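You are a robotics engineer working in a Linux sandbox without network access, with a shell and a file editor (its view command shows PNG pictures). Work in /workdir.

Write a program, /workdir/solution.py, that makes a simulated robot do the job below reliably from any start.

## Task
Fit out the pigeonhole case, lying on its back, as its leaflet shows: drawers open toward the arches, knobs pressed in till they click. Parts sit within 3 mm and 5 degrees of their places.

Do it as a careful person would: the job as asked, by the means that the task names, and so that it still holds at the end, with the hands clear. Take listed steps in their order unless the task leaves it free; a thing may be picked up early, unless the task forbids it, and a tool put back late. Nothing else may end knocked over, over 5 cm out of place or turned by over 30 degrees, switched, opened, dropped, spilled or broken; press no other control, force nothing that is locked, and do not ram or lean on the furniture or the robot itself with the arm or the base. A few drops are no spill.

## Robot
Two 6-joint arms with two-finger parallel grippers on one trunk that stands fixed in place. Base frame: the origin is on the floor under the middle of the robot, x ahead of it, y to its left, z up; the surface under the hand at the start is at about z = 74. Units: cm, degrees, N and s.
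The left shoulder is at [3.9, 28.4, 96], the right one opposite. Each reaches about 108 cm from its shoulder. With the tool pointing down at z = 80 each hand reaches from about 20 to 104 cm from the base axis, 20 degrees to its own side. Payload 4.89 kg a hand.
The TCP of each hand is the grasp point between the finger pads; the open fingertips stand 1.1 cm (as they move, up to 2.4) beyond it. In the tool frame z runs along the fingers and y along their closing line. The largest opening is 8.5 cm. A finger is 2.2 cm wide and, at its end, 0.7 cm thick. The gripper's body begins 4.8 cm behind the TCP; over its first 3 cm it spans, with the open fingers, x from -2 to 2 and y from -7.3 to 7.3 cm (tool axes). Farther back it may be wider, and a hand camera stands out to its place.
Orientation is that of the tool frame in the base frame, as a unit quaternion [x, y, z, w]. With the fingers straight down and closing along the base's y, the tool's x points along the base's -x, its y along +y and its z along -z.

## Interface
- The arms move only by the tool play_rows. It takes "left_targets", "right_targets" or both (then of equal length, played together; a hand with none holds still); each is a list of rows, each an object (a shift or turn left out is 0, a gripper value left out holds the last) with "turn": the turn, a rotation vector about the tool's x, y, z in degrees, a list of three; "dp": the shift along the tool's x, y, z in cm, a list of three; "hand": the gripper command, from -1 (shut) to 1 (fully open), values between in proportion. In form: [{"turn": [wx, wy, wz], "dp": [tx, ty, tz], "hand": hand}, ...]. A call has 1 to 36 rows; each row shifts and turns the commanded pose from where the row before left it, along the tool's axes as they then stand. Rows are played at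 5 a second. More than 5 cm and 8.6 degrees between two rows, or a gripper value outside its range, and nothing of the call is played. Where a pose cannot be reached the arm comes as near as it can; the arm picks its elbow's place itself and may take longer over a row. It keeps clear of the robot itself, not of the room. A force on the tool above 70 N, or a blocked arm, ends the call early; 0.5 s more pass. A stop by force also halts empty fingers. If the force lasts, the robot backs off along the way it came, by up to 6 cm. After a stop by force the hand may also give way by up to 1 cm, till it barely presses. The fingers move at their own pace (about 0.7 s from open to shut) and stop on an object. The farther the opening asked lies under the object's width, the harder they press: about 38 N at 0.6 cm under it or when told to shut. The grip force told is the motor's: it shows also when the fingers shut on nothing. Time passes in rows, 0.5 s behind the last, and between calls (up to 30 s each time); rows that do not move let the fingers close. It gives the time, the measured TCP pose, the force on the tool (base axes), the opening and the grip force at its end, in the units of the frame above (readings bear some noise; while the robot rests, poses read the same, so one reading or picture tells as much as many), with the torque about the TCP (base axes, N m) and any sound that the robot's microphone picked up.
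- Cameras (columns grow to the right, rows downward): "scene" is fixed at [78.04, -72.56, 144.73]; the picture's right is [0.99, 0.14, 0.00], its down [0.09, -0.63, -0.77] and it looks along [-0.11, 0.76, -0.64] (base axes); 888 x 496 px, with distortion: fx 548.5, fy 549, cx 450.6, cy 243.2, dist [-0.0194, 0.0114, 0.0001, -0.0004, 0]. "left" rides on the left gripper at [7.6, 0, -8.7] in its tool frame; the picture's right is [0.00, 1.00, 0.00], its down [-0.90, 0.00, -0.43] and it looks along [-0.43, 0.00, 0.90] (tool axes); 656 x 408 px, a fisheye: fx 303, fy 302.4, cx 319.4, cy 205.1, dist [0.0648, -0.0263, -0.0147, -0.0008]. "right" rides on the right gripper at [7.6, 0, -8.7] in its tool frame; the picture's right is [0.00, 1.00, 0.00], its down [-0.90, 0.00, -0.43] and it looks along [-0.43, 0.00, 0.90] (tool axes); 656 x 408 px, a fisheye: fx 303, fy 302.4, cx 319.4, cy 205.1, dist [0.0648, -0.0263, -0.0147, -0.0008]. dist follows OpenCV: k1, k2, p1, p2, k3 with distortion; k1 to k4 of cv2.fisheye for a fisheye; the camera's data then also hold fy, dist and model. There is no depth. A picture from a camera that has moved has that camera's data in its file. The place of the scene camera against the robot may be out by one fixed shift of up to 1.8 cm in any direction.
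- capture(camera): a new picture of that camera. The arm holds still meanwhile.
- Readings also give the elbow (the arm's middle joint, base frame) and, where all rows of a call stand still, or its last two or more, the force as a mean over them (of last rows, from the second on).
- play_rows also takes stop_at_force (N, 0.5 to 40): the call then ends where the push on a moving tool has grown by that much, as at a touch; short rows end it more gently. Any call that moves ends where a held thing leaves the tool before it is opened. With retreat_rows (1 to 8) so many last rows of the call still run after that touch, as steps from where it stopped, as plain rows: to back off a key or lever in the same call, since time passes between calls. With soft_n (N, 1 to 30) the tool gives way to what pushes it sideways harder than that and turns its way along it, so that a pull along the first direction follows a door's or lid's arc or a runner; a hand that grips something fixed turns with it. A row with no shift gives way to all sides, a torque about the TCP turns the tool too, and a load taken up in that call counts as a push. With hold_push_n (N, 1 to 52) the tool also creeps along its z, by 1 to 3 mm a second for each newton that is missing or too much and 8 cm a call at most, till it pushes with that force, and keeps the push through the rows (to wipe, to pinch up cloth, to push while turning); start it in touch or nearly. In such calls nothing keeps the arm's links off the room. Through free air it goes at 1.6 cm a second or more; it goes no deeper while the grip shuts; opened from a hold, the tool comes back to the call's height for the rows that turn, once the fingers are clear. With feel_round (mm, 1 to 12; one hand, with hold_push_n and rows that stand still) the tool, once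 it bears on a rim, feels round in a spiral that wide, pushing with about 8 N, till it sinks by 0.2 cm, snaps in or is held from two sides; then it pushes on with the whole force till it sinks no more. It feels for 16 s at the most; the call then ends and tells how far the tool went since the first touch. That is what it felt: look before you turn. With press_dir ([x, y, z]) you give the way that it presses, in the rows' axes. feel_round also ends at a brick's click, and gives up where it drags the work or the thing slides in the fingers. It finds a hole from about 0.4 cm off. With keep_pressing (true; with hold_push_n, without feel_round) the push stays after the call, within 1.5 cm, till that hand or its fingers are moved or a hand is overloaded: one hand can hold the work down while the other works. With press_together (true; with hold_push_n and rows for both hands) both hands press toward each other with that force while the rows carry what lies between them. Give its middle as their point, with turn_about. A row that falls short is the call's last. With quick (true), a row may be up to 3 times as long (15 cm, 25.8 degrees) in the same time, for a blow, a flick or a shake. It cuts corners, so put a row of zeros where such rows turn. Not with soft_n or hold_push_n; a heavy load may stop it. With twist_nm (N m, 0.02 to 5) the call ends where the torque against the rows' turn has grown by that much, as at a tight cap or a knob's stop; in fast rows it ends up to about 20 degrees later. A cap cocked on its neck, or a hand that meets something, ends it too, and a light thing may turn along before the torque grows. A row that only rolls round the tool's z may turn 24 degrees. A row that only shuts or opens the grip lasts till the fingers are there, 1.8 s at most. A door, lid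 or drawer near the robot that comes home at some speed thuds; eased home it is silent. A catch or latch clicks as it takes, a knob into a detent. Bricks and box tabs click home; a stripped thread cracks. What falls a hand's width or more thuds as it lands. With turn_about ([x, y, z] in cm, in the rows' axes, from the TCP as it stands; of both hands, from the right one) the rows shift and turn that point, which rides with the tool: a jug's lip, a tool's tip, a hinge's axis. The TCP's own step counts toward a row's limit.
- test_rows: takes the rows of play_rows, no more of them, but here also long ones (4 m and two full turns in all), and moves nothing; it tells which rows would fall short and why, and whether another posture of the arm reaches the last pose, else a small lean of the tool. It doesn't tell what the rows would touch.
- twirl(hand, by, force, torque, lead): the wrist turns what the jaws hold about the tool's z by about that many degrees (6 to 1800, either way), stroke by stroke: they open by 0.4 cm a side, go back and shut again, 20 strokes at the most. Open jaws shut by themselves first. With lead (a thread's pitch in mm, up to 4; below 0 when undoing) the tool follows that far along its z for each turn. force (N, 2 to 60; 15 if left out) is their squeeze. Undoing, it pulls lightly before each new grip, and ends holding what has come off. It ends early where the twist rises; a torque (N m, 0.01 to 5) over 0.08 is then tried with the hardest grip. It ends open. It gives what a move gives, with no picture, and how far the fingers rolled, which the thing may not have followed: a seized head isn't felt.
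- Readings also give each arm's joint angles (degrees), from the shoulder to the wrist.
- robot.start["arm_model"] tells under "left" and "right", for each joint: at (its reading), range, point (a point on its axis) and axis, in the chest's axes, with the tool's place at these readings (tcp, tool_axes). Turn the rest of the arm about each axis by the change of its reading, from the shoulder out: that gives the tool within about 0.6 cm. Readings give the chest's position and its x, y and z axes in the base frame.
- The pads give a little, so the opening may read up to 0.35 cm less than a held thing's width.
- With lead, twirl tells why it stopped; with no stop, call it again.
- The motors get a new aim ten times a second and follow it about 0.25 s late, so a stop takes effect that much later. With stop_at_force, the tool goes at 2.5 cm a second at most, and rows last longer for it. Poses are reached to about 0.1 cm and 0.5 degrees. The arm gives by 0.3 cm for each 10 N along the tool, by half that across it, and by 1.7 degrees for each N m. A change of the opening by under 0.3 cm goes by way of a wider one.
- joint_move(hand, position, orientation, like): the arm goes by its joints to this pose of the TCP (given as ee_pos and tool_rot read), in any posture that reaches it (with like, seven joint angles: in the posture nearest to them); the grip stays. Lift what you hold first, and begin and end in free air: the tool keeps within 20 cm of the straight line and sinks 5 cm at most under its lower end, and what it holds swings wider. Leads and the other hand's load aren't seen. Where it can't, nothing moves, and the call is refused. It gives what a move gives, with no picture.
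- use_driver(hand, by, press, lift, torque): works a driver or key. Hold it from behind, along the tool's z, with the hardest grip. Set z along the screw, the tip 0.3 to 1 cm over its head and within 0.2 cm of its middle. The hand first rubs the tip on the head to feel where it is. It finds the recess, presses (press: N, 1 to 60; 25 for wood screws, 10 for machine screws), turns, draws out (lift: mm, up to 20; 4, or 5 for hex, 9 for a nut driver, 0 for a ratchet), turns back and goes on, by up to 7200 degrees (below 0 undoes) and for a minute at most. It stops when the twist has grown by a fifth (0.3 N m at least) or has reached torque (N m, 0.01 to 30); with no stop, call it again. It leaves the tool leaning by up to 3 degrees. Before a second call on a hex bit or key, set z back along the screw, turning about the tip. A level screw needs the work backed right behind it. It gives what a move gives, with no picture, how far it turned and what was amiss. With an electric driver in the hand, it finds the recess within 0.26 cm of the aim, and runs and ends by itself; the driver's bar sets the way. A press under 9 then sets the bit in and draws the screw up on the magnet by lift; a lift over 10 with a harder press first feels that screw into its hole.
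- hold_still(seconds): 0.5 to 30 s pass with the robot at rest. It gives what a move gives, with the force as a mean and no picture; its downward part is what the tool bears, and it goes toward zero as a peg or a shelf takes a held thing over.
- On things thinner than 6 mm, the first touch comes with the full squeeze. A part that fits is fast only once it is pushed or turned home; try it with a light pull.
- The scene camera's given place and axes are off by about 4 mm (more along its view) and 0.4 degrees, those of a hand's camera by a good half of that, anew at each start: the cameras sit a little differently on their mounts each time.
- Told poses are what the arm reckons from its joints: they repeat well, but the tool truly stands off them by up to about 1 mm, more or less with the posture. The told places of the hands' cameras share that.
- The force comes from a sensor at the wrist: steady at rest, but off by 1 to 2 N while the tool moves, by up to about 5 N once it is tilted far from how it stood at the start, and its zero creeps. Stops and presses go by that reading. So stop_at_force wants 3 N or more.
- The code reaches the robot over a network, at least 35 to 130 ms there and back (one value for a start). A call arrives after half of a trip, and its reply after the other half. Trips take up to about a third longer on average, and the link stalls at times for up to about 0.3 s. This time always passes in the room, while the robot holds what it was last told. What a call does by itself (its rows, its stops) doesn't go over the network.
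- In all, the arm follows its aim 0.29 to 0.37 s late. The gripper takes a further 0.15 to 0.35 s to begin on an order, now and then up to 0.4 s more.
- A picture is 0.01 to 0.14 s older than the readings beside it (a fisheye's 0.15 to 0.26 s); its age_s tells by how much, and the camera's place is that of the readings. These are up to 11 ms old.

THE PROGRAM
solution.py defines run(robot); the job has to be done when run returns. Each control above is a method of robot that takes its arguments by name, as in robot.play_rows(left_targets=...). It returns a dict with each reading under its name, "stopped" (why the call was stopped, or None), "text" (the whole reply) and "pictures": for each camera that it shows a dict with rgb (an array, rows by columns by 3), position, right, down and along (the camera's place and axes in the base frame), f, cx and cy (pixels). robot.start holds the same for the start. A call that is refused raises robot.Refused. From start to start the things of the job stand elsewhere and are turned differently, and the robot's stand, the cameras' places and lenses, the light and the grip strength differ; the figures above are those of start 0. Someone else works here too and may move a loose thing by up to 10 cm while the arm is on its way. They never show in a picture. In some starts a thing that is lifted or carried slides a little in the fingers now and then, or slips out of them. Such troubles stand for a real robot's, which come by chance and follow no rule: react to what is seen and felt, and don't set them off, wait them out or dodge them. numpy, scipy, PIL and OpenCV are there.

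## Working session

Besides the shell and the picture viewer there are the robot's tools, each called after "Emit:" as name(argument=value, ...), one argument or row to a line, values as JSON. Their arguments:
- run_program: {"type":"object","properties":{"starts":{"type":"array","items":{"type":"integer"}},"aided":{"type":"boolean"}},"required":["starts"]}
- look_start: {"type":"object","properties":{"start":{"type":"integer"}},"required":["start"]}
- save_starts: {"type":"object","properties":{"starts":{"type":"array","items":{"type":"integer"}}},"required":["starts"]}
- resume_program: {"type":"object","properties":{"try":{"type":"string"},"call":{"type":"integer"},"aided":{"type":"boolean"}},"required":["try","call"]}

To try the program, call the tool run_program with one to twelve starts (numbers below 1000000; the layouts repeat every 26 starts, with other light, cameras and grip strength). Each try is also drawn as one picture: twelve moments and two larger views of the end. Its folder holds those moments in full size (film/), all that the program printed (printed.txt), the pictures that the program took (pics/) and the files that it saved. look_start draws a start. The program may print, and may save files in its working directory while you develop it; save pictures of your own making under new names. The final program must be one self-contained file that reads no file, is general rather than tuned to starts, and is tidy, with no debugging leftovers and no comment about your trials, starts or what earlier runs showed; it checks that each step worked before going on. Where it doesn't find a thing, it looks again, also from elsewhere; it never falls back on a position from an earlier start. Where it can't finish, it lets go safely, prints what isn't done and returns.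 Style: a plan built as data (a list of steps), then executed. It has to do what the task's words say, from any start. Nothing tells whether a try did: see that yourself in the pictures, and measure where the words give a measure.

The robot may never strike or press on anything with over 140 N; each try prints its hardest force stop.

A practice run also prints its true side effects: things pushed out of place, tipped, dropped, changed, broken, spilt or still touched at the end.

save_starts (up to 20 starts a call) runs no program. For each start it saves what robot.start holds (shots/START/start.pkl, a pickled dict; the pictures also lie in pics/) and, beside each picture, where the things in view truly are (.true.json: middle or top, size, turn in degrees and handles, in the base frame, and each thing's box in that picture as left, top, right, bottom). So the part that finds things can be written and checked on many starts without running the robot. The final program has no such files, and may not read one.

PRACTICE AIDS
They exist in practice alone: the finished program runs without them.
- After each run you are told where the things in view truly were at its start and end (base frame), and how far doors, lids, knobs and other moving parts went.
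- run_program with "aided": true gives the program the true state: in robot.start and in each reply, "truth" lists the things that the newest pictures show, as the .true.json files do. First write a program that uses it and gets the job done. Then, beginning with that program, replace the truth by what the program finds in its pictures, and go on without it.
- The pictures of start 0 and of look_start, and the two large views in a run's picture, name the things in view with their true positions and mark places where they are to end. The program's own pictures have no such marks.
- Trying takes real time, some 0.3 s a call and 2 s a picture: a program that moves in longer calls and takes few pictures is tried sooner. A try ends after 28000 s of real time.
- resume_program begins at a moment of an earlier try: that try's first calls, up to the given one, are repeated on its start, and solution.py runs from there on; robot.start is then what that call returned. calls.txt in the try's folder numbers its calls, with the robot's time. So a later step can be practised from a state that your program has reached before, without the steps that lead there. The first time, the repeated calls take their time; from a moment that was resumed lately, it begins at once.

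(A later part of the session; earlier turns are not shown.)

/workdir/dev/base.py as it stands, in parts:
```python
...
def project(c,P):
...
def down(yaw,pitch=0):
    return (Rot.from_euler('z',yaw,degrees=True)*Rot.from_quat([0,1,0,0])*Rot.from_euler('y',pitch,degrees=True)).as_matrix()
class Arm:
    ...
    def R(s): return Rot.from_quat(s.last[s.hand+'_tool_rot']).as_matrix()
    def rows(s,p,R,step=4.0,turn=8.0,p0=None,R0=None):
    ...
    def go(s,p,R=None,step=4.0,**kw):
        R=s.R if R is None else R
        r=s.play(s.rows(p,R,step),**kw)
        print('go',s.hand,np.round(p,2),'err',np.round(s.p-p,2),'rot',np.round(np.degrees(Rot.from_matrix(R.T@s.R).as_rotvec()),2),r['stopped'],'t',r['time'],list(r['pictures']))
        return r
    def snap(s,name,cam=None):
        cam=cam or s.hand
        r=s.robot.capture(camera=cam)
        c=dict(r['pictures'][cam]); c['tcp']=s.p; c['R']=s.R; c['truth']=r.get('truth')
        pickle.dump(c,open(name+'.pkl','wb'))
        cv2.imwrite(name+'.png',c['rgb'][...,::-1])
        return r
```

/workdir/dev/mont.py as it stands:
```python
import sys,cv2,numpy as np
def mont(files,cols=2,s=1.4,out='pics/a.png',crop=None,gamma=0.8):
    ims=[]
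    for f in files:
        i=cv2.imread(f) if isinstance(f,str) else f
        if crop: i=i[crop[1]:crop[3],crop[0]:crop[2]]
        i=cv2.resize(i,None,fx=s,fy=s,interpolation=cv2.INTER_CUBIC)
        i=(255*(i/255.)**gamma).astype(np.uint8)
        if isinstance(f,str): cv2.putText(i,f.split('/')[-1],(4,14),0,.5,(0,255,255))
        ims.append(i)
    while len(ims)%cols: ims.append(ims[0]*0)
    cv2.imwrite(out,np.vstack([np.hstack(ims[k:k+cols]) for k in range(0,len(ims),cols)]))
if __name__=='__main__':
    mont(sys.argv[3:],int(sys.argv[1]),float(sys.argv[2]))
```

View /workdir/pics/b.png

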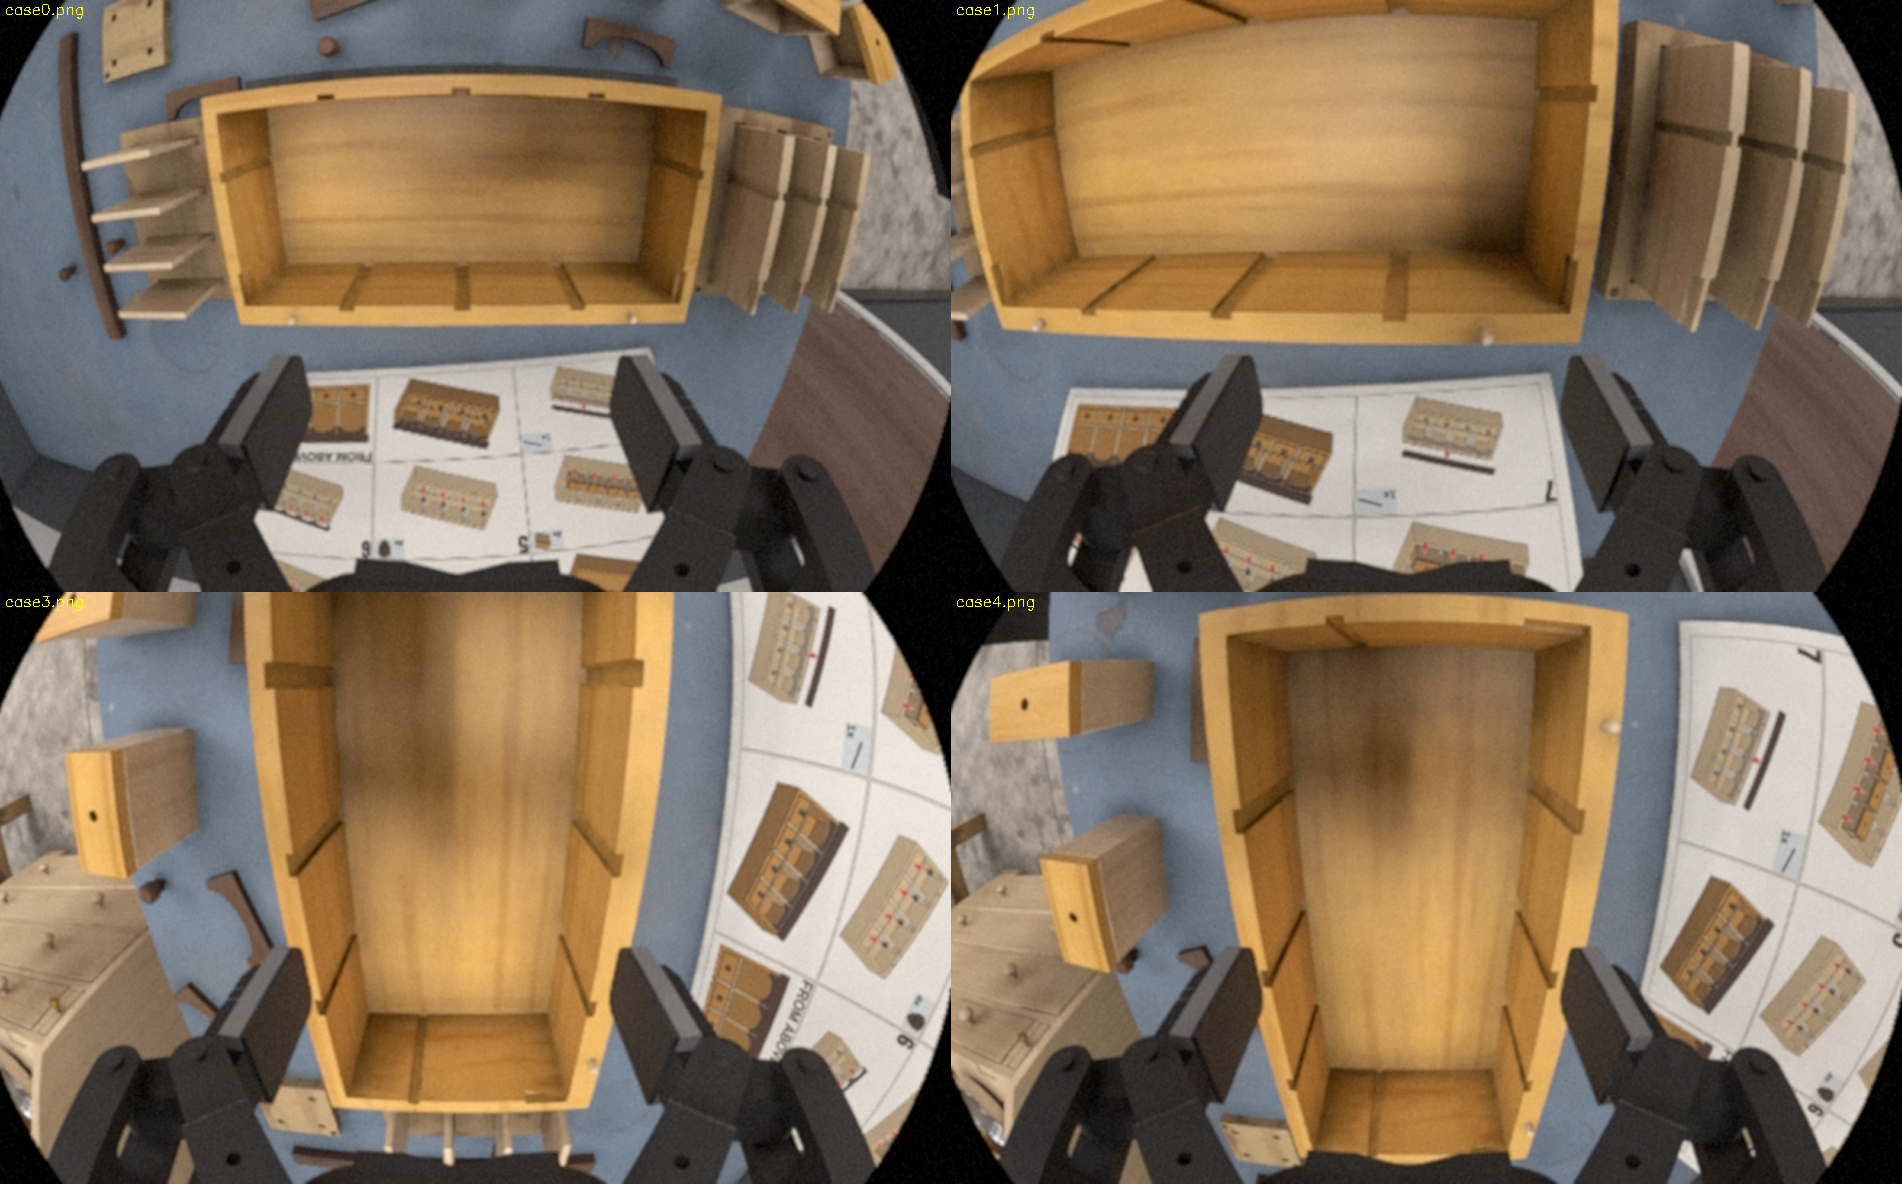

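View /workdir/pics/a.png

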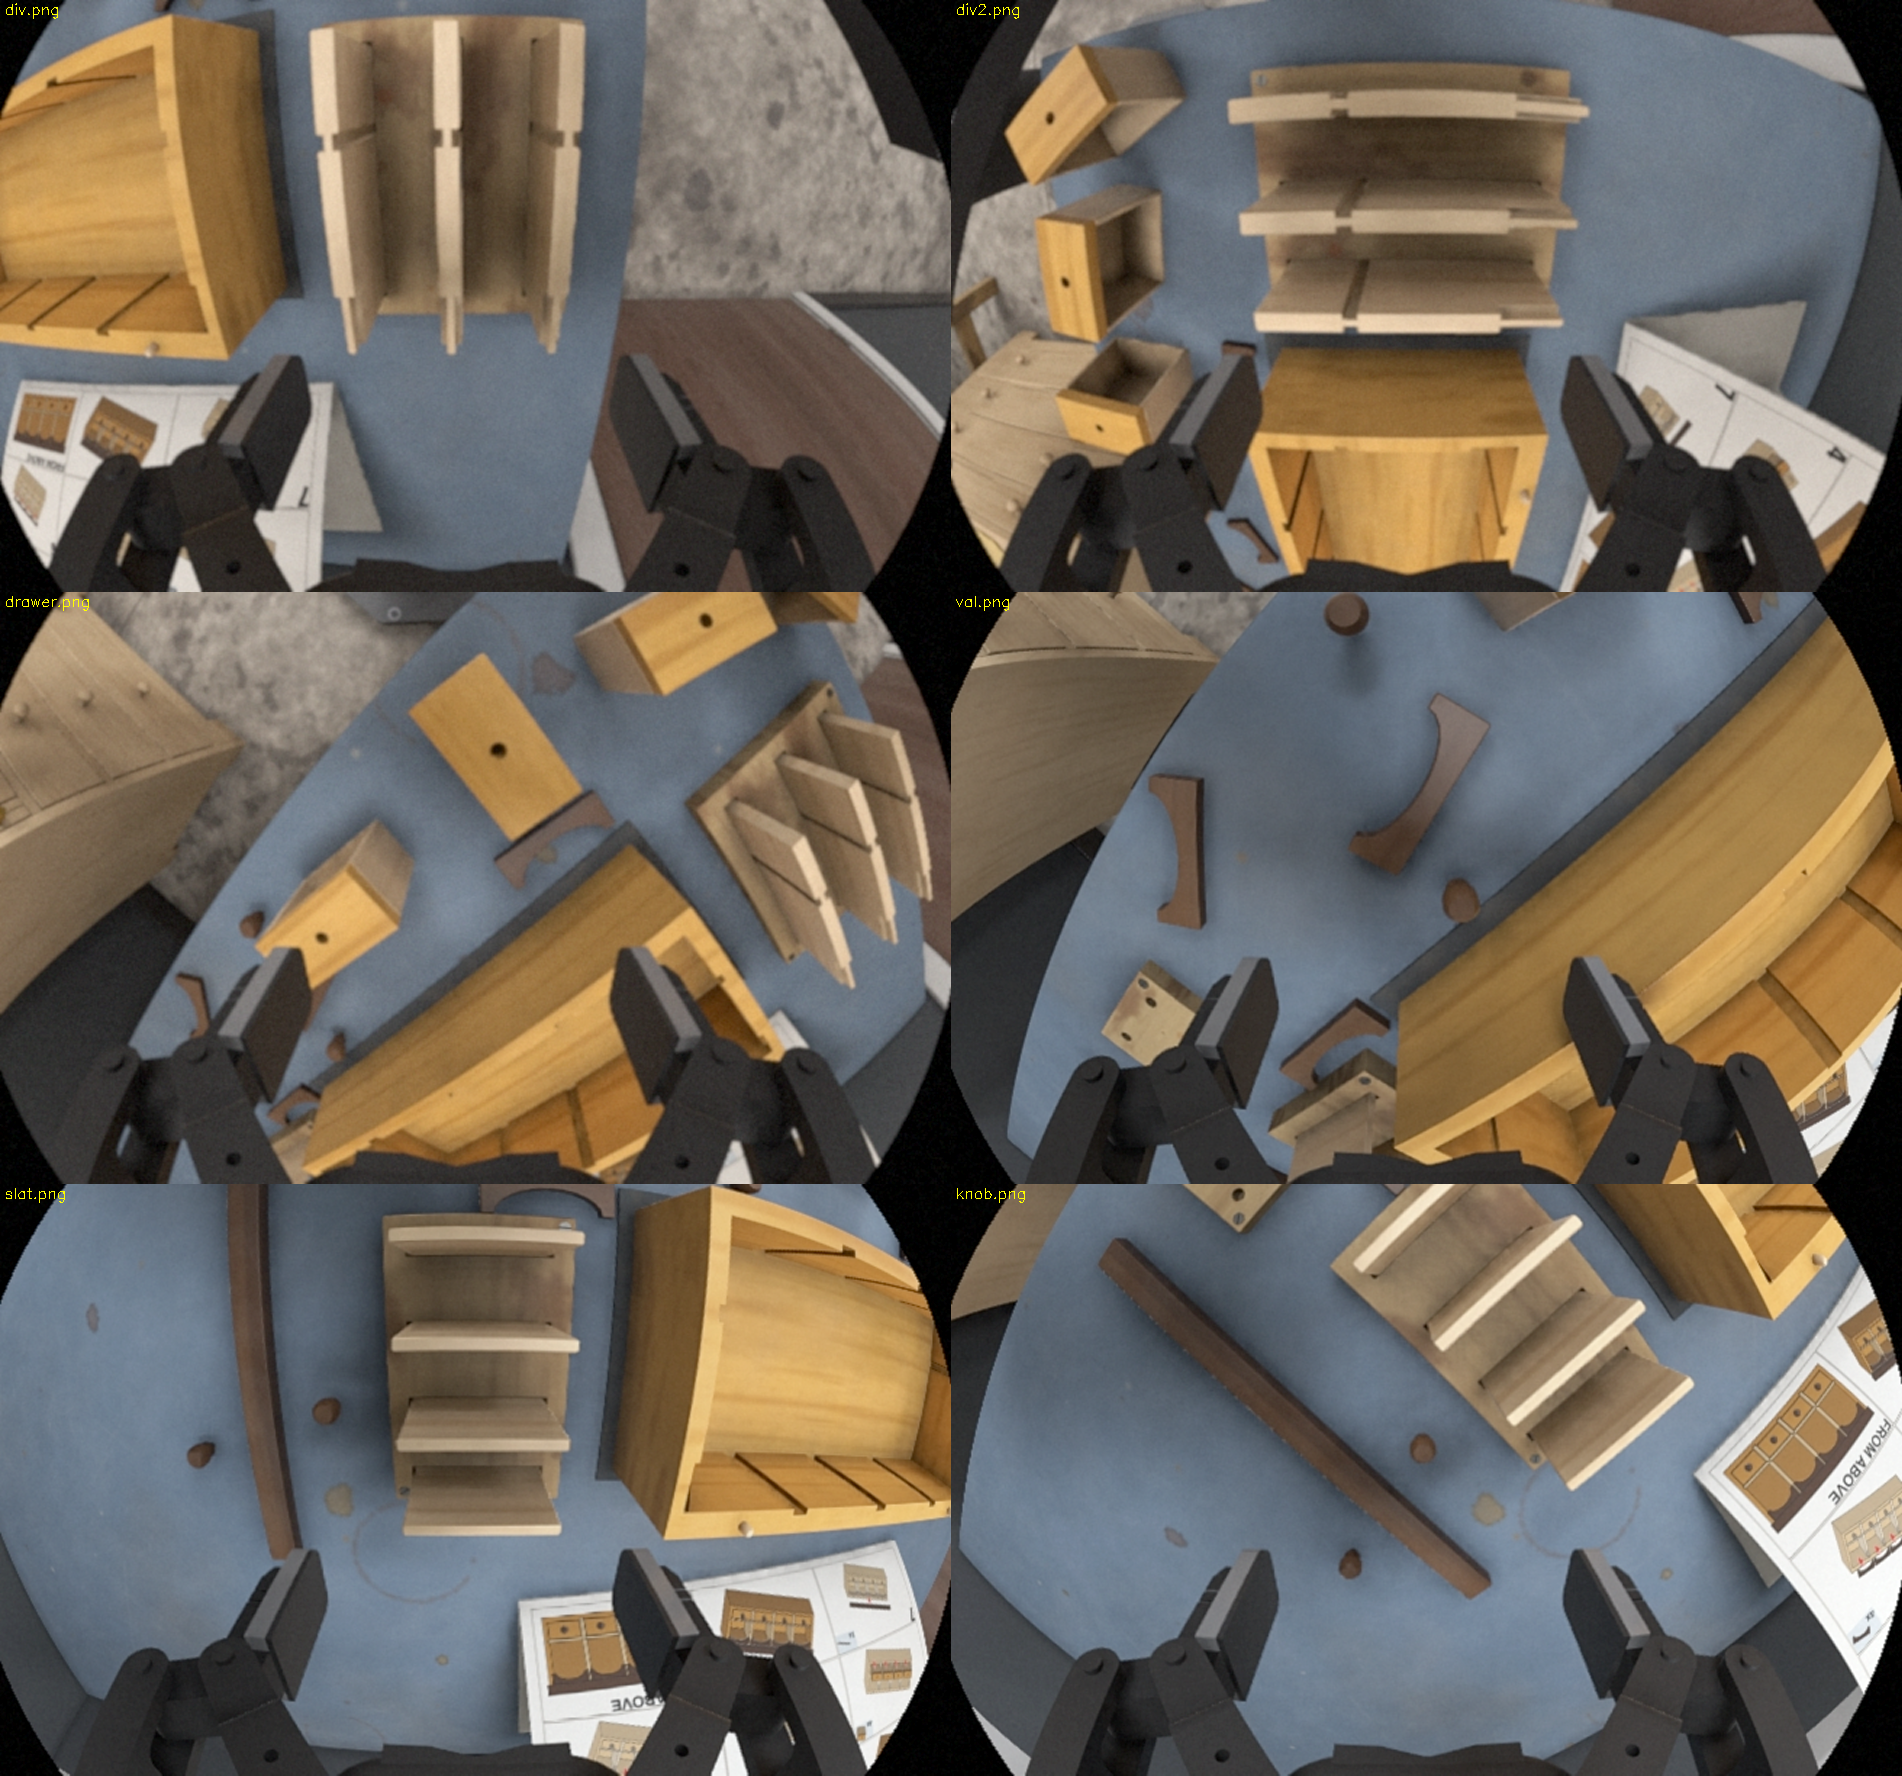

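```bash
cd /workdir; cat dev/base.py > solution.py; cat >> solution.py <<'E'
CAM=np.array([7.6,0,-8.7])
def run(robot):
    L=Arm(robot,'left');R=Arm(robot,'right')
    R.go([50,-50,112])
    ex=np.array([1,-1])/2**.5;ey=np.array([1,1])/2**.5;c=np.array([64.9,12.9])
    def over(A,xy,z,yaw,name,pitch=0):
        Rt=down(yaw,pitch); r=A.go([xy[0],xy[1],z],Rt); A.snap(name)
        print(r[A.hand+'_joint angles'])
    over(L,c,100,0,'c0')
    over(L,c+4*ey,96,45,'c1')
    over(L,c+11*ey-8*ex,87.5,45,'c2')
    over(L,c+11*ey+10*ex,87.5,45,'c3')
    over(L,c-1*ey+10*ex,87.5,45,'c4')
    over(L,c-1*ey-10*ex,87.5,45,'c5')
    over(L,c,96,90,'c6')
    over(L,c-7*ex,96,135,'c7')
    over(L,c-15*ex+4*ey,87.5,135,'c8')
    over(L,c-15*ex-3*ey,87.5,135,'c9')
    over(L,c-30*ex+4*ey,86.5,135,'d0')
    over(L,c-30*ex-3*ey,86.5,135,'d1')
    over(L,c-27.5*ex+9*ey,86.5,45,'d2')
    over(L,c-27.5*ex+0*ey,86.5,45,'d3')
    over(L,c,96,0,'c10')
    over(L,c+7*ex,96,-45,'c11')
    over(L,c+15*ex+4*ey,87.5,-45,'c12')
    over(L,c,100,-90,'c13')
    over(L,c,100,-135,'c14')
    L.go([55,10,100],down(0))
    over(L,[45,9.5],86.5,0,'w0')
    L.go([50,35,110],down(0))
    R.go([70,-15,100]);
    over(R,[66,-15.7],79,0,'v0')
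    over(R,[56,-9],78.5,-20,'k0')
    R.go([60,-15,95]);
    def test(p,Rt):
        r=robot.test_rows(right_targets=R.rows(p,Rt,step=400,turn=400)); print(p,r['text'])
    test([94,-16,92],down(-45))
    test([100,-12,82],down(0))
    test([100,-12,82],down(45))
    test([108,-12,82],down(45))
    R.go([80,-20,95],down(45));
    over(R,[84,-26],80,45,'r0')
    over(R,[86,-29],79,-45,'r1')
    over(R,[86,-29],79,-45,'r2',30)
    R.go([80,-25,95],down(45));
    over(R,[78,-26],79,135,'r3')
    R.go([80,-25,95],down(45));
E
```

```text
(no output)
```

Emit:
run_program(
  starts=[0],
  aided=true,
)

```text
start 0: the program ran to its end; ended at 76 s after 64 calls; force stops 0; side effects: none; picture: runs/005_start0/film.png
truly, at the start (base frame, cm): pigeonhole case middle [64.9, 12.9, 79.2], turned -45.0 degrees; grooved divider middle [41.9, 37.0, 78.6], turned -45.0 degrees; grooved divider middle [45.3, 33.6, 78.6], turned -45.0 degrees; grooved divider middle [48.7, 30.2, 78.6], turned -45.0 degrees; shelf slat middle [79.7, -9.4, 78.6], turned -45.0 degrees; stamp drawer middle [28.6, 25.4, 78.2], turned -107.0 degrees; arched valance middle [46.8, 13.8, 74.4], turned 128.0 degrees; shelf slat middle [82.8, -6.3, 78.6], turned -45.0 degrees; stamp drawer middle [40.2, 9.5, 78.2], turned 38.0 degrees; arched valance middle [62.2, -15.7, 74.4], turned -10.0 degrees; shelf slat middle [85.9, -3.2, 78.6], turned -45.0 degrees; stamp drawer middle [33.9, 18.2, 78.2], turned -55.0 degrees; arched valance middle [59.2, -4.2, 74.4], turned -30.0 degrees; shelf slat middle [89.0, -0.1, 78.6], turned -45.0 degrees; stamp drawer middle [49.1, 1.0, 78.2], turned 127.0 degrees; arched valance middle [74.5, -9.1, 74.4], turned 137.0 degrees
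truly, at the end (base frame, cm): pigeonhole case middle [64.9, 12.9, 79.2], turned -45.0 degrees; grooved divider middle [41.9, 37.0, 78.6], turned -45.0 degrees; grooved divider middle [45.3, 33.6, 78.6], turned -45.0 degrees; grooved divider middle [48.7, 30.2, 78.6], turned -45.0 degrees; shelf slat middle [79.7, -9.4, 78.6], turned -45.0 degrees; stamp drawer middle [28.6, 25.4, 78.2], turned -107.0 degrees; arched valance middle [46.8, 13.8, 74.4], turned 128.0 degrees; shelf slat middle [82.8, -6.3, 78.6], turned -45.0 degrees; stamp drawer middle [40.2, 9.5, 78.2], turned 38.0 degrees; arched valance middle [62.2, -15.7, 74.4], turned -10.0 degrees; shelf slat middle [85.9, -3.2, 78.6], turned -45.0 degrees; stamp drawer middle [33.9, 18.2, 78.2], turned -55.0 degrees; arched valance middle [59.2, -4.2, 74.4], turned -30.0 degrees; shelf slat middle [89.0, -0.1, 78.6], turned -45.0 degrees; stamp drawer middle [49.1, 1.0, 78.2], turned 127.0 degrees; arched valance middle [74.5, -9.1, 74.4], turned 137.0 degrees
7.5 []
[14.5, 22.8, 0.0, 83.8, 107.2, 89.9, -75.3]
go left [ 64.9  12.9 100. ] err [-0.02 -0.02 -0.05] rot [ 0.34 -0.23 -0.13] None t 39.5 []
[14.5, 23.3, 0.0, 82.7, 105.6, 90.0, -120.4]
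go left [ 55  10 100] err [-0.01  0.03 -0.04] rot [-0.34 -0.34  0.34] None t 43.7 []
go left [45.   9.5 86.5] err [-0.02 -0.02  0.06] rot [-0.11 -0.23  0.  ] None t 45.5 []
[24.6, 13.8, 0.0, 118.9, 132.8, 90.1, 24.6]
go left [ 50  35 110] err [ 0.08  0.02 -0.21] rot [0.34 0.23 0.11] None t 48.1 []
go right [ 70 -15 100] err [-0.01  0.06 -0.22] rot [0.34 0.23 0.  ] None t 51.2 []
go right [ 66.  -15.7  79. ] err [ 0.07 -0.02  0.04] rot [0. 0. 0.] None t 53.1 []
[11.8, 36.9, 0.0, 96.1, 132.9, 90.0, 11.8]
go right [56.  -9.  78.5] err [ 0.01  0.02 -0.06] rot [-0.4  -0.28  0.17] None t 54.7 []
[20.4, 31.9, 0.0, 107.0, 139.2, 89.8, 40.6]
go right [ 60 -15  95] err [0.05 0.06 0.03] rot [-0.09  0.13 -0.02] None t 56.6 []
[94, -16, 92] right hand would fall short: row 1 (row 1: joint 3 at its end (1 is at the shoulder); short by 1.8 cm and 1.0 degrees; no clear posture reaches the last pose from here; it does with the tool turned by [21.0, -21.0, 0.0] degrees about the base axes)
[100, -12, 82] right hand would fall short: row 1 (row 1: joint 3 at its end (1 is at the shoulder); short by 7.5 cm and 3.0 degrees; no clear posture reaches the last pose from here)
[100, -12, 82] right hand would fall short: row 1 (row 1: joint 3 at its end (1 is at the shoulder); short by 7.5 cm and 11.0 degrees; no clear posture reaches the last pose from here)
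[108, -12, 82] right hand would fall short: row 1 (row 1: joint 3 at its end (1 is at the shoulder); short by 15.8 cm and 21.0 degrees; no clear posture reaches the last pose from here)
go right [ 80 -20  95] err [-0.01  0.07 -0.08] rot [-0.33  0.49 -0.18] None t 59.5 []
go right [ 84 -26  80] err [ 0.11 -0.06  0.02] rot [ 0.36  0.03 -0.03] None t 61.3 []
[2.0, 52.2, 0.0, 64.9, 117.3, 90.3, -43.2]
go right [ 86 -29  79] err [ 0.05 -0.06 -0.02] rot [0.04 0.11 0.18] None t 64.5 []
[-0.3, 54.9, 0.0, 61.2, 116.0, 89.9, 44.9]
go right [ 86 -29  79] err [-0.05  0.03  0.04] rot [-0.1  -0.33 -0.13] None t 66.1 []
[-5.8, 69.3, 0.0, 30.8, 76.4, 71.6, 35.2]
go right [ 80 -25  95] err [ 0.02 -0.05 -0.08] rot [-0.17 -0.19 -0.03] None t 69.4 []
go right [ 78 -26  79] err [ 0.01 -0.06  0.03] rot [-0.04 -0.11  0.03] None t 72.5 []
[2.0, 45.7, 0.0, 79.2, 124.8, 89.9, -133.0]
go right [ 80 -25  95] err [-0.05  0.09  0.02] rot [ 0.36  0.03 -0.18] None t 75.7 []
```

```bash
cd /workdir; cat > dev/ortho.py <<'E'
import sys; sys.path.insert(0,'/workdir/dev')
from base import *
def load(f): return pickle.load(open(f,'rb'))
def ortho(c,o,yaw,z,xr,yr,ppc=30,grid=True):
    a=np.radians(yaw);ex=np.array([np.cos(a),np.sin(a),0]);ey=np.array([-np.sin(a),np.cos(a),0])
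    xs=np.arange(xr[0],xr[1],1/ppc);ys=np.arange(yr[1],yr[0],-1/ppc)
    P=np.array([o[0],o[1],z])+xs[None,:,None]*ex+ys[:,None,None]*ey
    uv=project(c,P).astype(np.float32)
    im=cv2.remap(c['rgb'],uv[...,0],uv[...,1],cv2.INTER_CUBIC)[...,::-1].copy()
    if grid:
        for x in range(int(np.ceil(xr[0])),int(xr[1])+1):
            for y in range(int(np.ceil(yr[0])),int(yr[1])+1):
                cv2.circle(im,(int(round((x-xr[0])*ppc)),int(round((yr[1]-y)*ppc))),1,(0,0,255),-1)
            cv2.putText(im,str(x),(int((x-xr[0])*ppc)-5,10),0,.35,(255,255,255))
        for y in range(int(np.ceil(yr[0])),int(yr[1])+1): cv2.putText(im,str(y),(0,int((yr[1]-y)*ppc)+4),0,.35,(255,255,255))
    return im
E
d=runs/005_start0; python3 dev/mont.py 3 1.0 $d/c2.png $d/c4.png $d/c8.png $d/c9.png $d/d0.png $d/d2.png $d/w0.png $d/v0.png $d/k0.png $d/r0.png $d/r2.png $d/r3.png
```

```text
(no output)
```

View /workdir/pics/a.png

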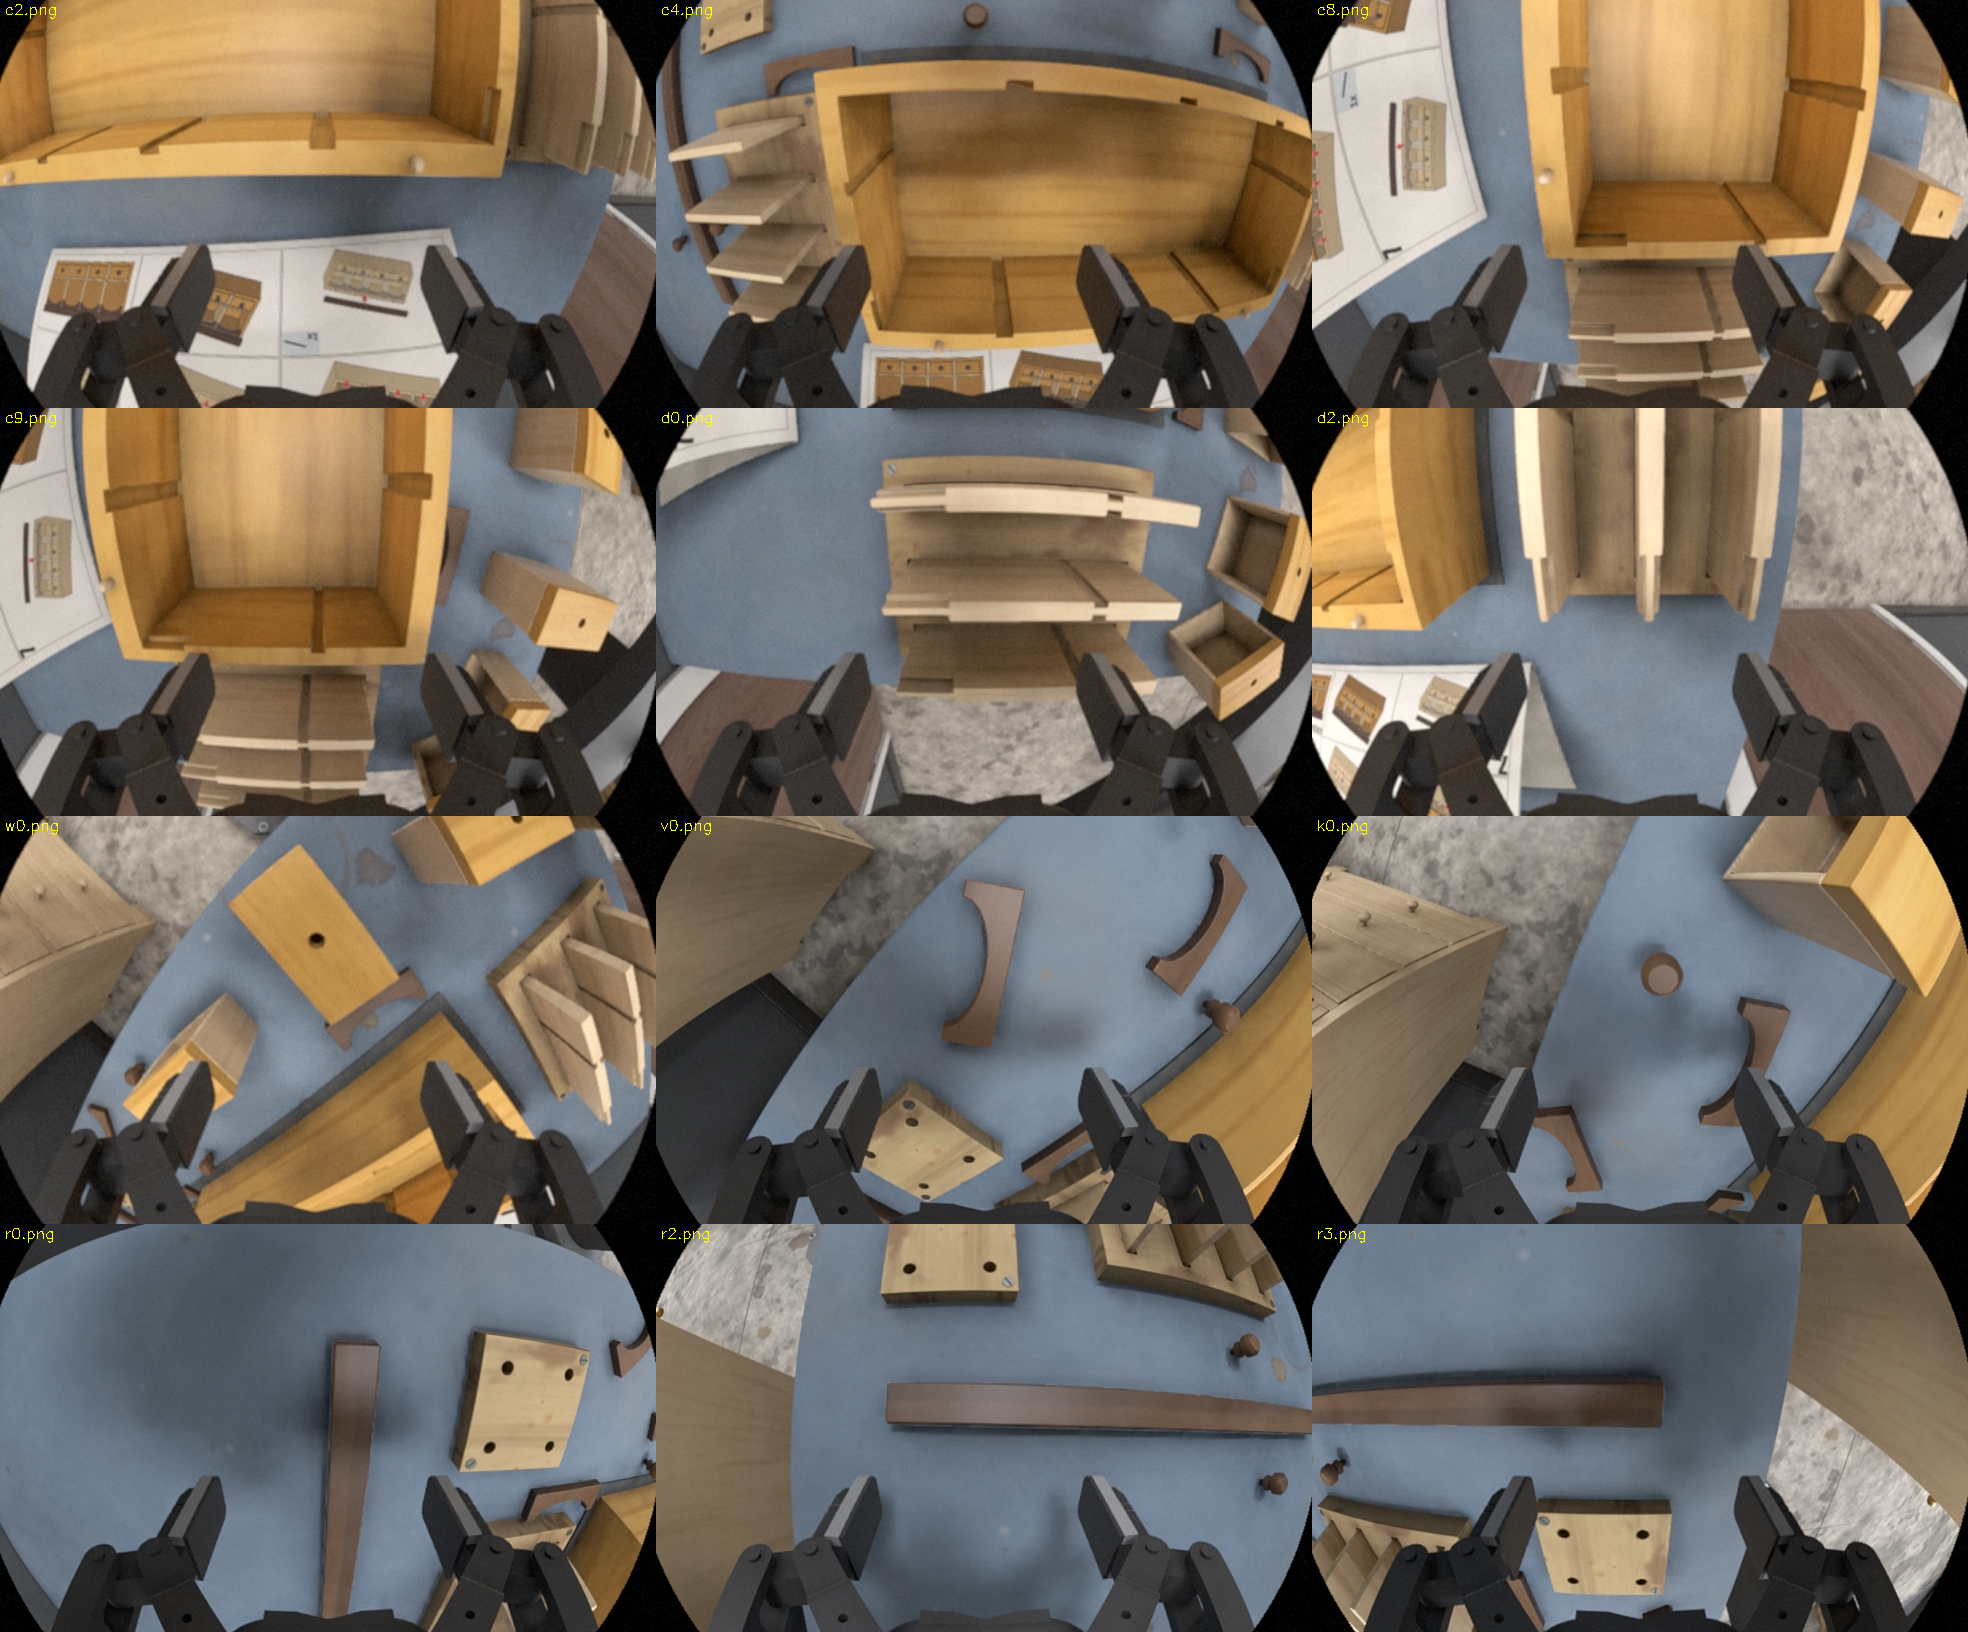

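```bash
cd /workdir; python3 -c "
import sys; sys.path.insert(0,'dev')
from base import *
np.set_printoptions(precision=3,suppress=True,linewidth=200)
for i in range(0,26,2):
    d=pickle.load(open(f'shots/{i}/start.pkl','rb'))
    for h in ['left','right']:
        c=d['pictures'][h];R=Rot.from_quat(d[h+'_tool_rot']).as_matrix();p=np.array(d[h+'_ee_pos'])
        print(i,h[0],R.T@(c['position']-p),R.T@c['along'],R.T@c['right'],c['f'],c['fy'],c['cx'],c['cy'],c['dist'],c['rgb'].shape,c['rgb'].mean((0,1)).round())
    print('    scene',d['pictures']['scene']['rgb'].shape,d['pictures']['scene']['model'])
"
python3 -c "
import cv2, numpy as np
ims=[cv2.resize(cv2.imread(f'shots/{i}/pics/000_{h}.png'),None,fx=.48,fy=.48,interpolation=cv2.INTER_AREA) for i in range(1,19) for h in ['left','right']]
cv2.imwrite('pics/a.png',np.vstack([np.hstack(ims[6*k:6*k+6]) for k in range(6)]))
"
```

```text
0 l [ 7.593  0.035 -8.615] [-0.428  0.001  0.904] [0.003 1.    0.   ] 303.0 302.4 319.4 205.1 [ 0.065 -0.026 -0.015 -0.001] (408, 656, 3) [120. 107.  93.]
0 r [ 7.65 -0.09 -8.7 ] [-0.429  0.001  0.903] [0.002 1.    0.   ] 303.0 302.4 319.4 205.1 [ 0.065 -0.026 -0.015 -0.001] (408, 656, 3) [98. 92. 84.]
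    scene (496, 888, 3) radial
2 l [ 7.58 -0.03 -8.6 ] [-0.43   0.     0.903] [ 0.  1. -0.] 303.0 302.4 319.4 205.1 [ 0.065 -0.026 -0.015 -0.001] (408, 656, 3) [122. 104.  94.]
2 r [ 7.5  -0.05 -8.67] [-0.43  -0.001  0.903] [-0.001  1.     0.   ] 303.0 302.4 319.4 205.1 [ 0.065 -0.026 -0.015 -0.001] (408, 656, 3) [94. 87. 76.]
    scene (496, 888, 3) radial
4 l [ 7.563 -0.01  -8.635] [-0.429  0.001  0.903] [-0.001  1.    -0.001] 303.0 302.4 319.4 205.1 [ 0.065 -0.026 -0.015 -0.001] (408, 656, 3) [118. 111. 100.]
4 r [ 7.61  0.07 -8.67] [-0.43   0.     0.903] [ 0.  1. -0.] 303.0 302.4 319.4 205.1 [ 0.065 -0.026 -0.015 -0.001] (408, 656, 3) [140. 137. 124.]
    scene (496, 888, 3) radial
6 l [ 7.59  0.01 -8.6 ] [-0.43   0.001  0.903] [ 0.001  1.    -0.001] 303.0 302.4 319.4 205.1 [ 0.065 -0.026 -0.015 -0.001] (408, 656, 3) [98. 92. 86.]
6 r [ 7.58   0.087 -8.67 ] [-0.429 -0.     0.903] [0. 1. 0.] 303.0 302.4 319.4 205.1 [ 0.065 -0.026 -0.015 -0.001] (408, 656, 3) [95. 91. 89.]
    scene (496, 888, 3) radial
8 l [ 7.61  0.01 -8.57] [-0.431 -0.001  0.903] [0.001 1.    0.002] 303.0 302.4 319.4 205.1 [ 0.065 -0.026 -0.015 -0.001] (408, 656, 3) [111.  97.  85.]
8 r [ 7.55  -0.147 -8.71 ] [-0.43   0.     0.903] [0.002 1.    0.   ] 303.0 302.4 319.4 205.1 [ 0.065 -0.026 -0.015 -0.001] (408, 656, 3) [95. 85. 73.]
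    scene (496, 888, 3) radial
10 l [ 7.56  0.01 -8.62] [-0.429 -0.     0.903] [0.001 1.    0.001] 303.0 302.4 319.4 205.1 [ 0.065 -0.026 -0.015 -0.001] (408, 656, 3) [112. 102.  90.]
10 r [ 7.67 -0.04 -8.68] [-0.429  0.     0.903] [0.001 1.    0.001] 303.0 302.4 319.4 205.1 [ 0.065 -0.026 -0.015 -0.001] (408, 656, 3) [127. 119. 106.]
    scene (496, 888, 3) radial
12 l [ 7.6    0.015 -8.61 ] [-0.43  -0.001  0.903] [-0.001  1.     0.001] 303.0 302.4 319.4 205.1 [ 0.065 -0.026 -0.015 -0.001] (408, 656, 3) [104.  97.  90.]
12 r [ 7.563 -0.09  -8.685] [-0.43   0.     0.903] [-0.     1.    -0.001] 303.0 302.4 319.4 205.1 [ 0.065 -0.026 -0.015 -0.001] (408, 656, 3) [83. 77. 70.]
    scene (496, 888, 3) radial
14 l [ 7.57  0.01 -8.61] [-0.432 -0.002  0.902] [-0.     1.     0.002] 303.0 302.4 319.4 205.1 [ 0.065 -0.026 -0.015 -0.001] (408, 656, 3) [139. 122. 103.]
14 r [ 7.54 -0.03 -8.66] [-0.432 -0.002  0.902] [-0.002  1.     0.001] 303.0 302.4 319.4 205.1 [ 0.065 -0.026 -0.015 -0.001] (408, 656, 3) [100.  87.  72.]
    scene (496, 888, 3) radial
16 l [ 7.62   0.003 -8.6  ] [-0.431  0.     0.902] [ 0.  1. -0.] 303.0 302.4 319.4 205.1 [ 0.065 -0.026 -0.015 -0.001] (408, 656, 3) [117. 100.  85.]
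16 r [ 7.64 -0.04 -8.67] [-0.43   0.     0.903] [-0.     1.    -0.001] 303.0 302.4 319.4 205.1 [ 0.065 -0.026 -0.015 -0.001] (408, 656, 3) [99. 86. 73.]
    scene (496, 888, 3) radial
18 l [ 7.595 -0.024 -8.59 ] [-0.431 -0.001  0.903] [-0.002  1.     0.   ] 303.0 302.4 319.4 205.1 [ 0.065 -0.026 -0.015 -0.001] (408, 656, 3) [104.  94.  82.]
18 r [ 7.613 -0.075 -8.675] [-0.43  -0.001  0.903] [0.001 1.    0.001] 303.0 302.4 319.4 205.1 [ 0.065 -0.026 -0.015 -0.001] (408, 656, 3) [108.  98.  87.]
    scene (496, 888, 3) radial
20 l [ 7.557 -0.005 -8.635] [-0.43  -0.002  0.903] [-0.001  1.     0.002] 303.0 302.4 319.4 205.1 [ 0.065 -0.026 -0.015 -0.001] (408, 656, 3) [98. 93. 85.]
20 r [ 7.48  0.02 -8.69] [-0.43  -0.001  0.903] [-0.001  1.     0.   ] 303.0 302.4 319.4 205.1 [ 0.065 -0.026 -0.015 -0.001] (408, 656, 3) [88. 84. 74.]
    scene (496, 888, 3) radial
22 l [ 7.57  0.   -8.62] [-0.431 -0.001  0.903] [0.002 1.    0.002] 303.0 302.4 319.4 205.1 [ 0.065 -0.026 -0.015 -0.001] (408, 656, 3) [85. 80. 73.]
22 r [ 7.51  0.   -8.68] [-0.43  -0.     0.903] [0.001 1.    0.001] 303.0 302.4 319.4 205.1 [ 0.065 -0.026 -0.015 -0.001] (408, 656, 3) [82. 81. 74.]
    scene (496, 888, 3) radial
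24 l [ 7.533 -0.015 -8.625] [-0.429  0.     0.903] [0.002 1.    0.001] 303.0 302.4 319.4 205.1 [ 0.065 -0.026 -0.015 -0.001] (408, 656, 3) [93. 89. 78.]
24 r [ 7.49  -0.105 -8.68 ] [-0.43   0.     0.903] [0. 1. 0.] 303.0 302.4 319.4 205.1 [ 0.065 -0.026 -0.015 -0.001] (408, 656, 3) [96. 90. 78.]
    scene (496, 888, 3) radial
```

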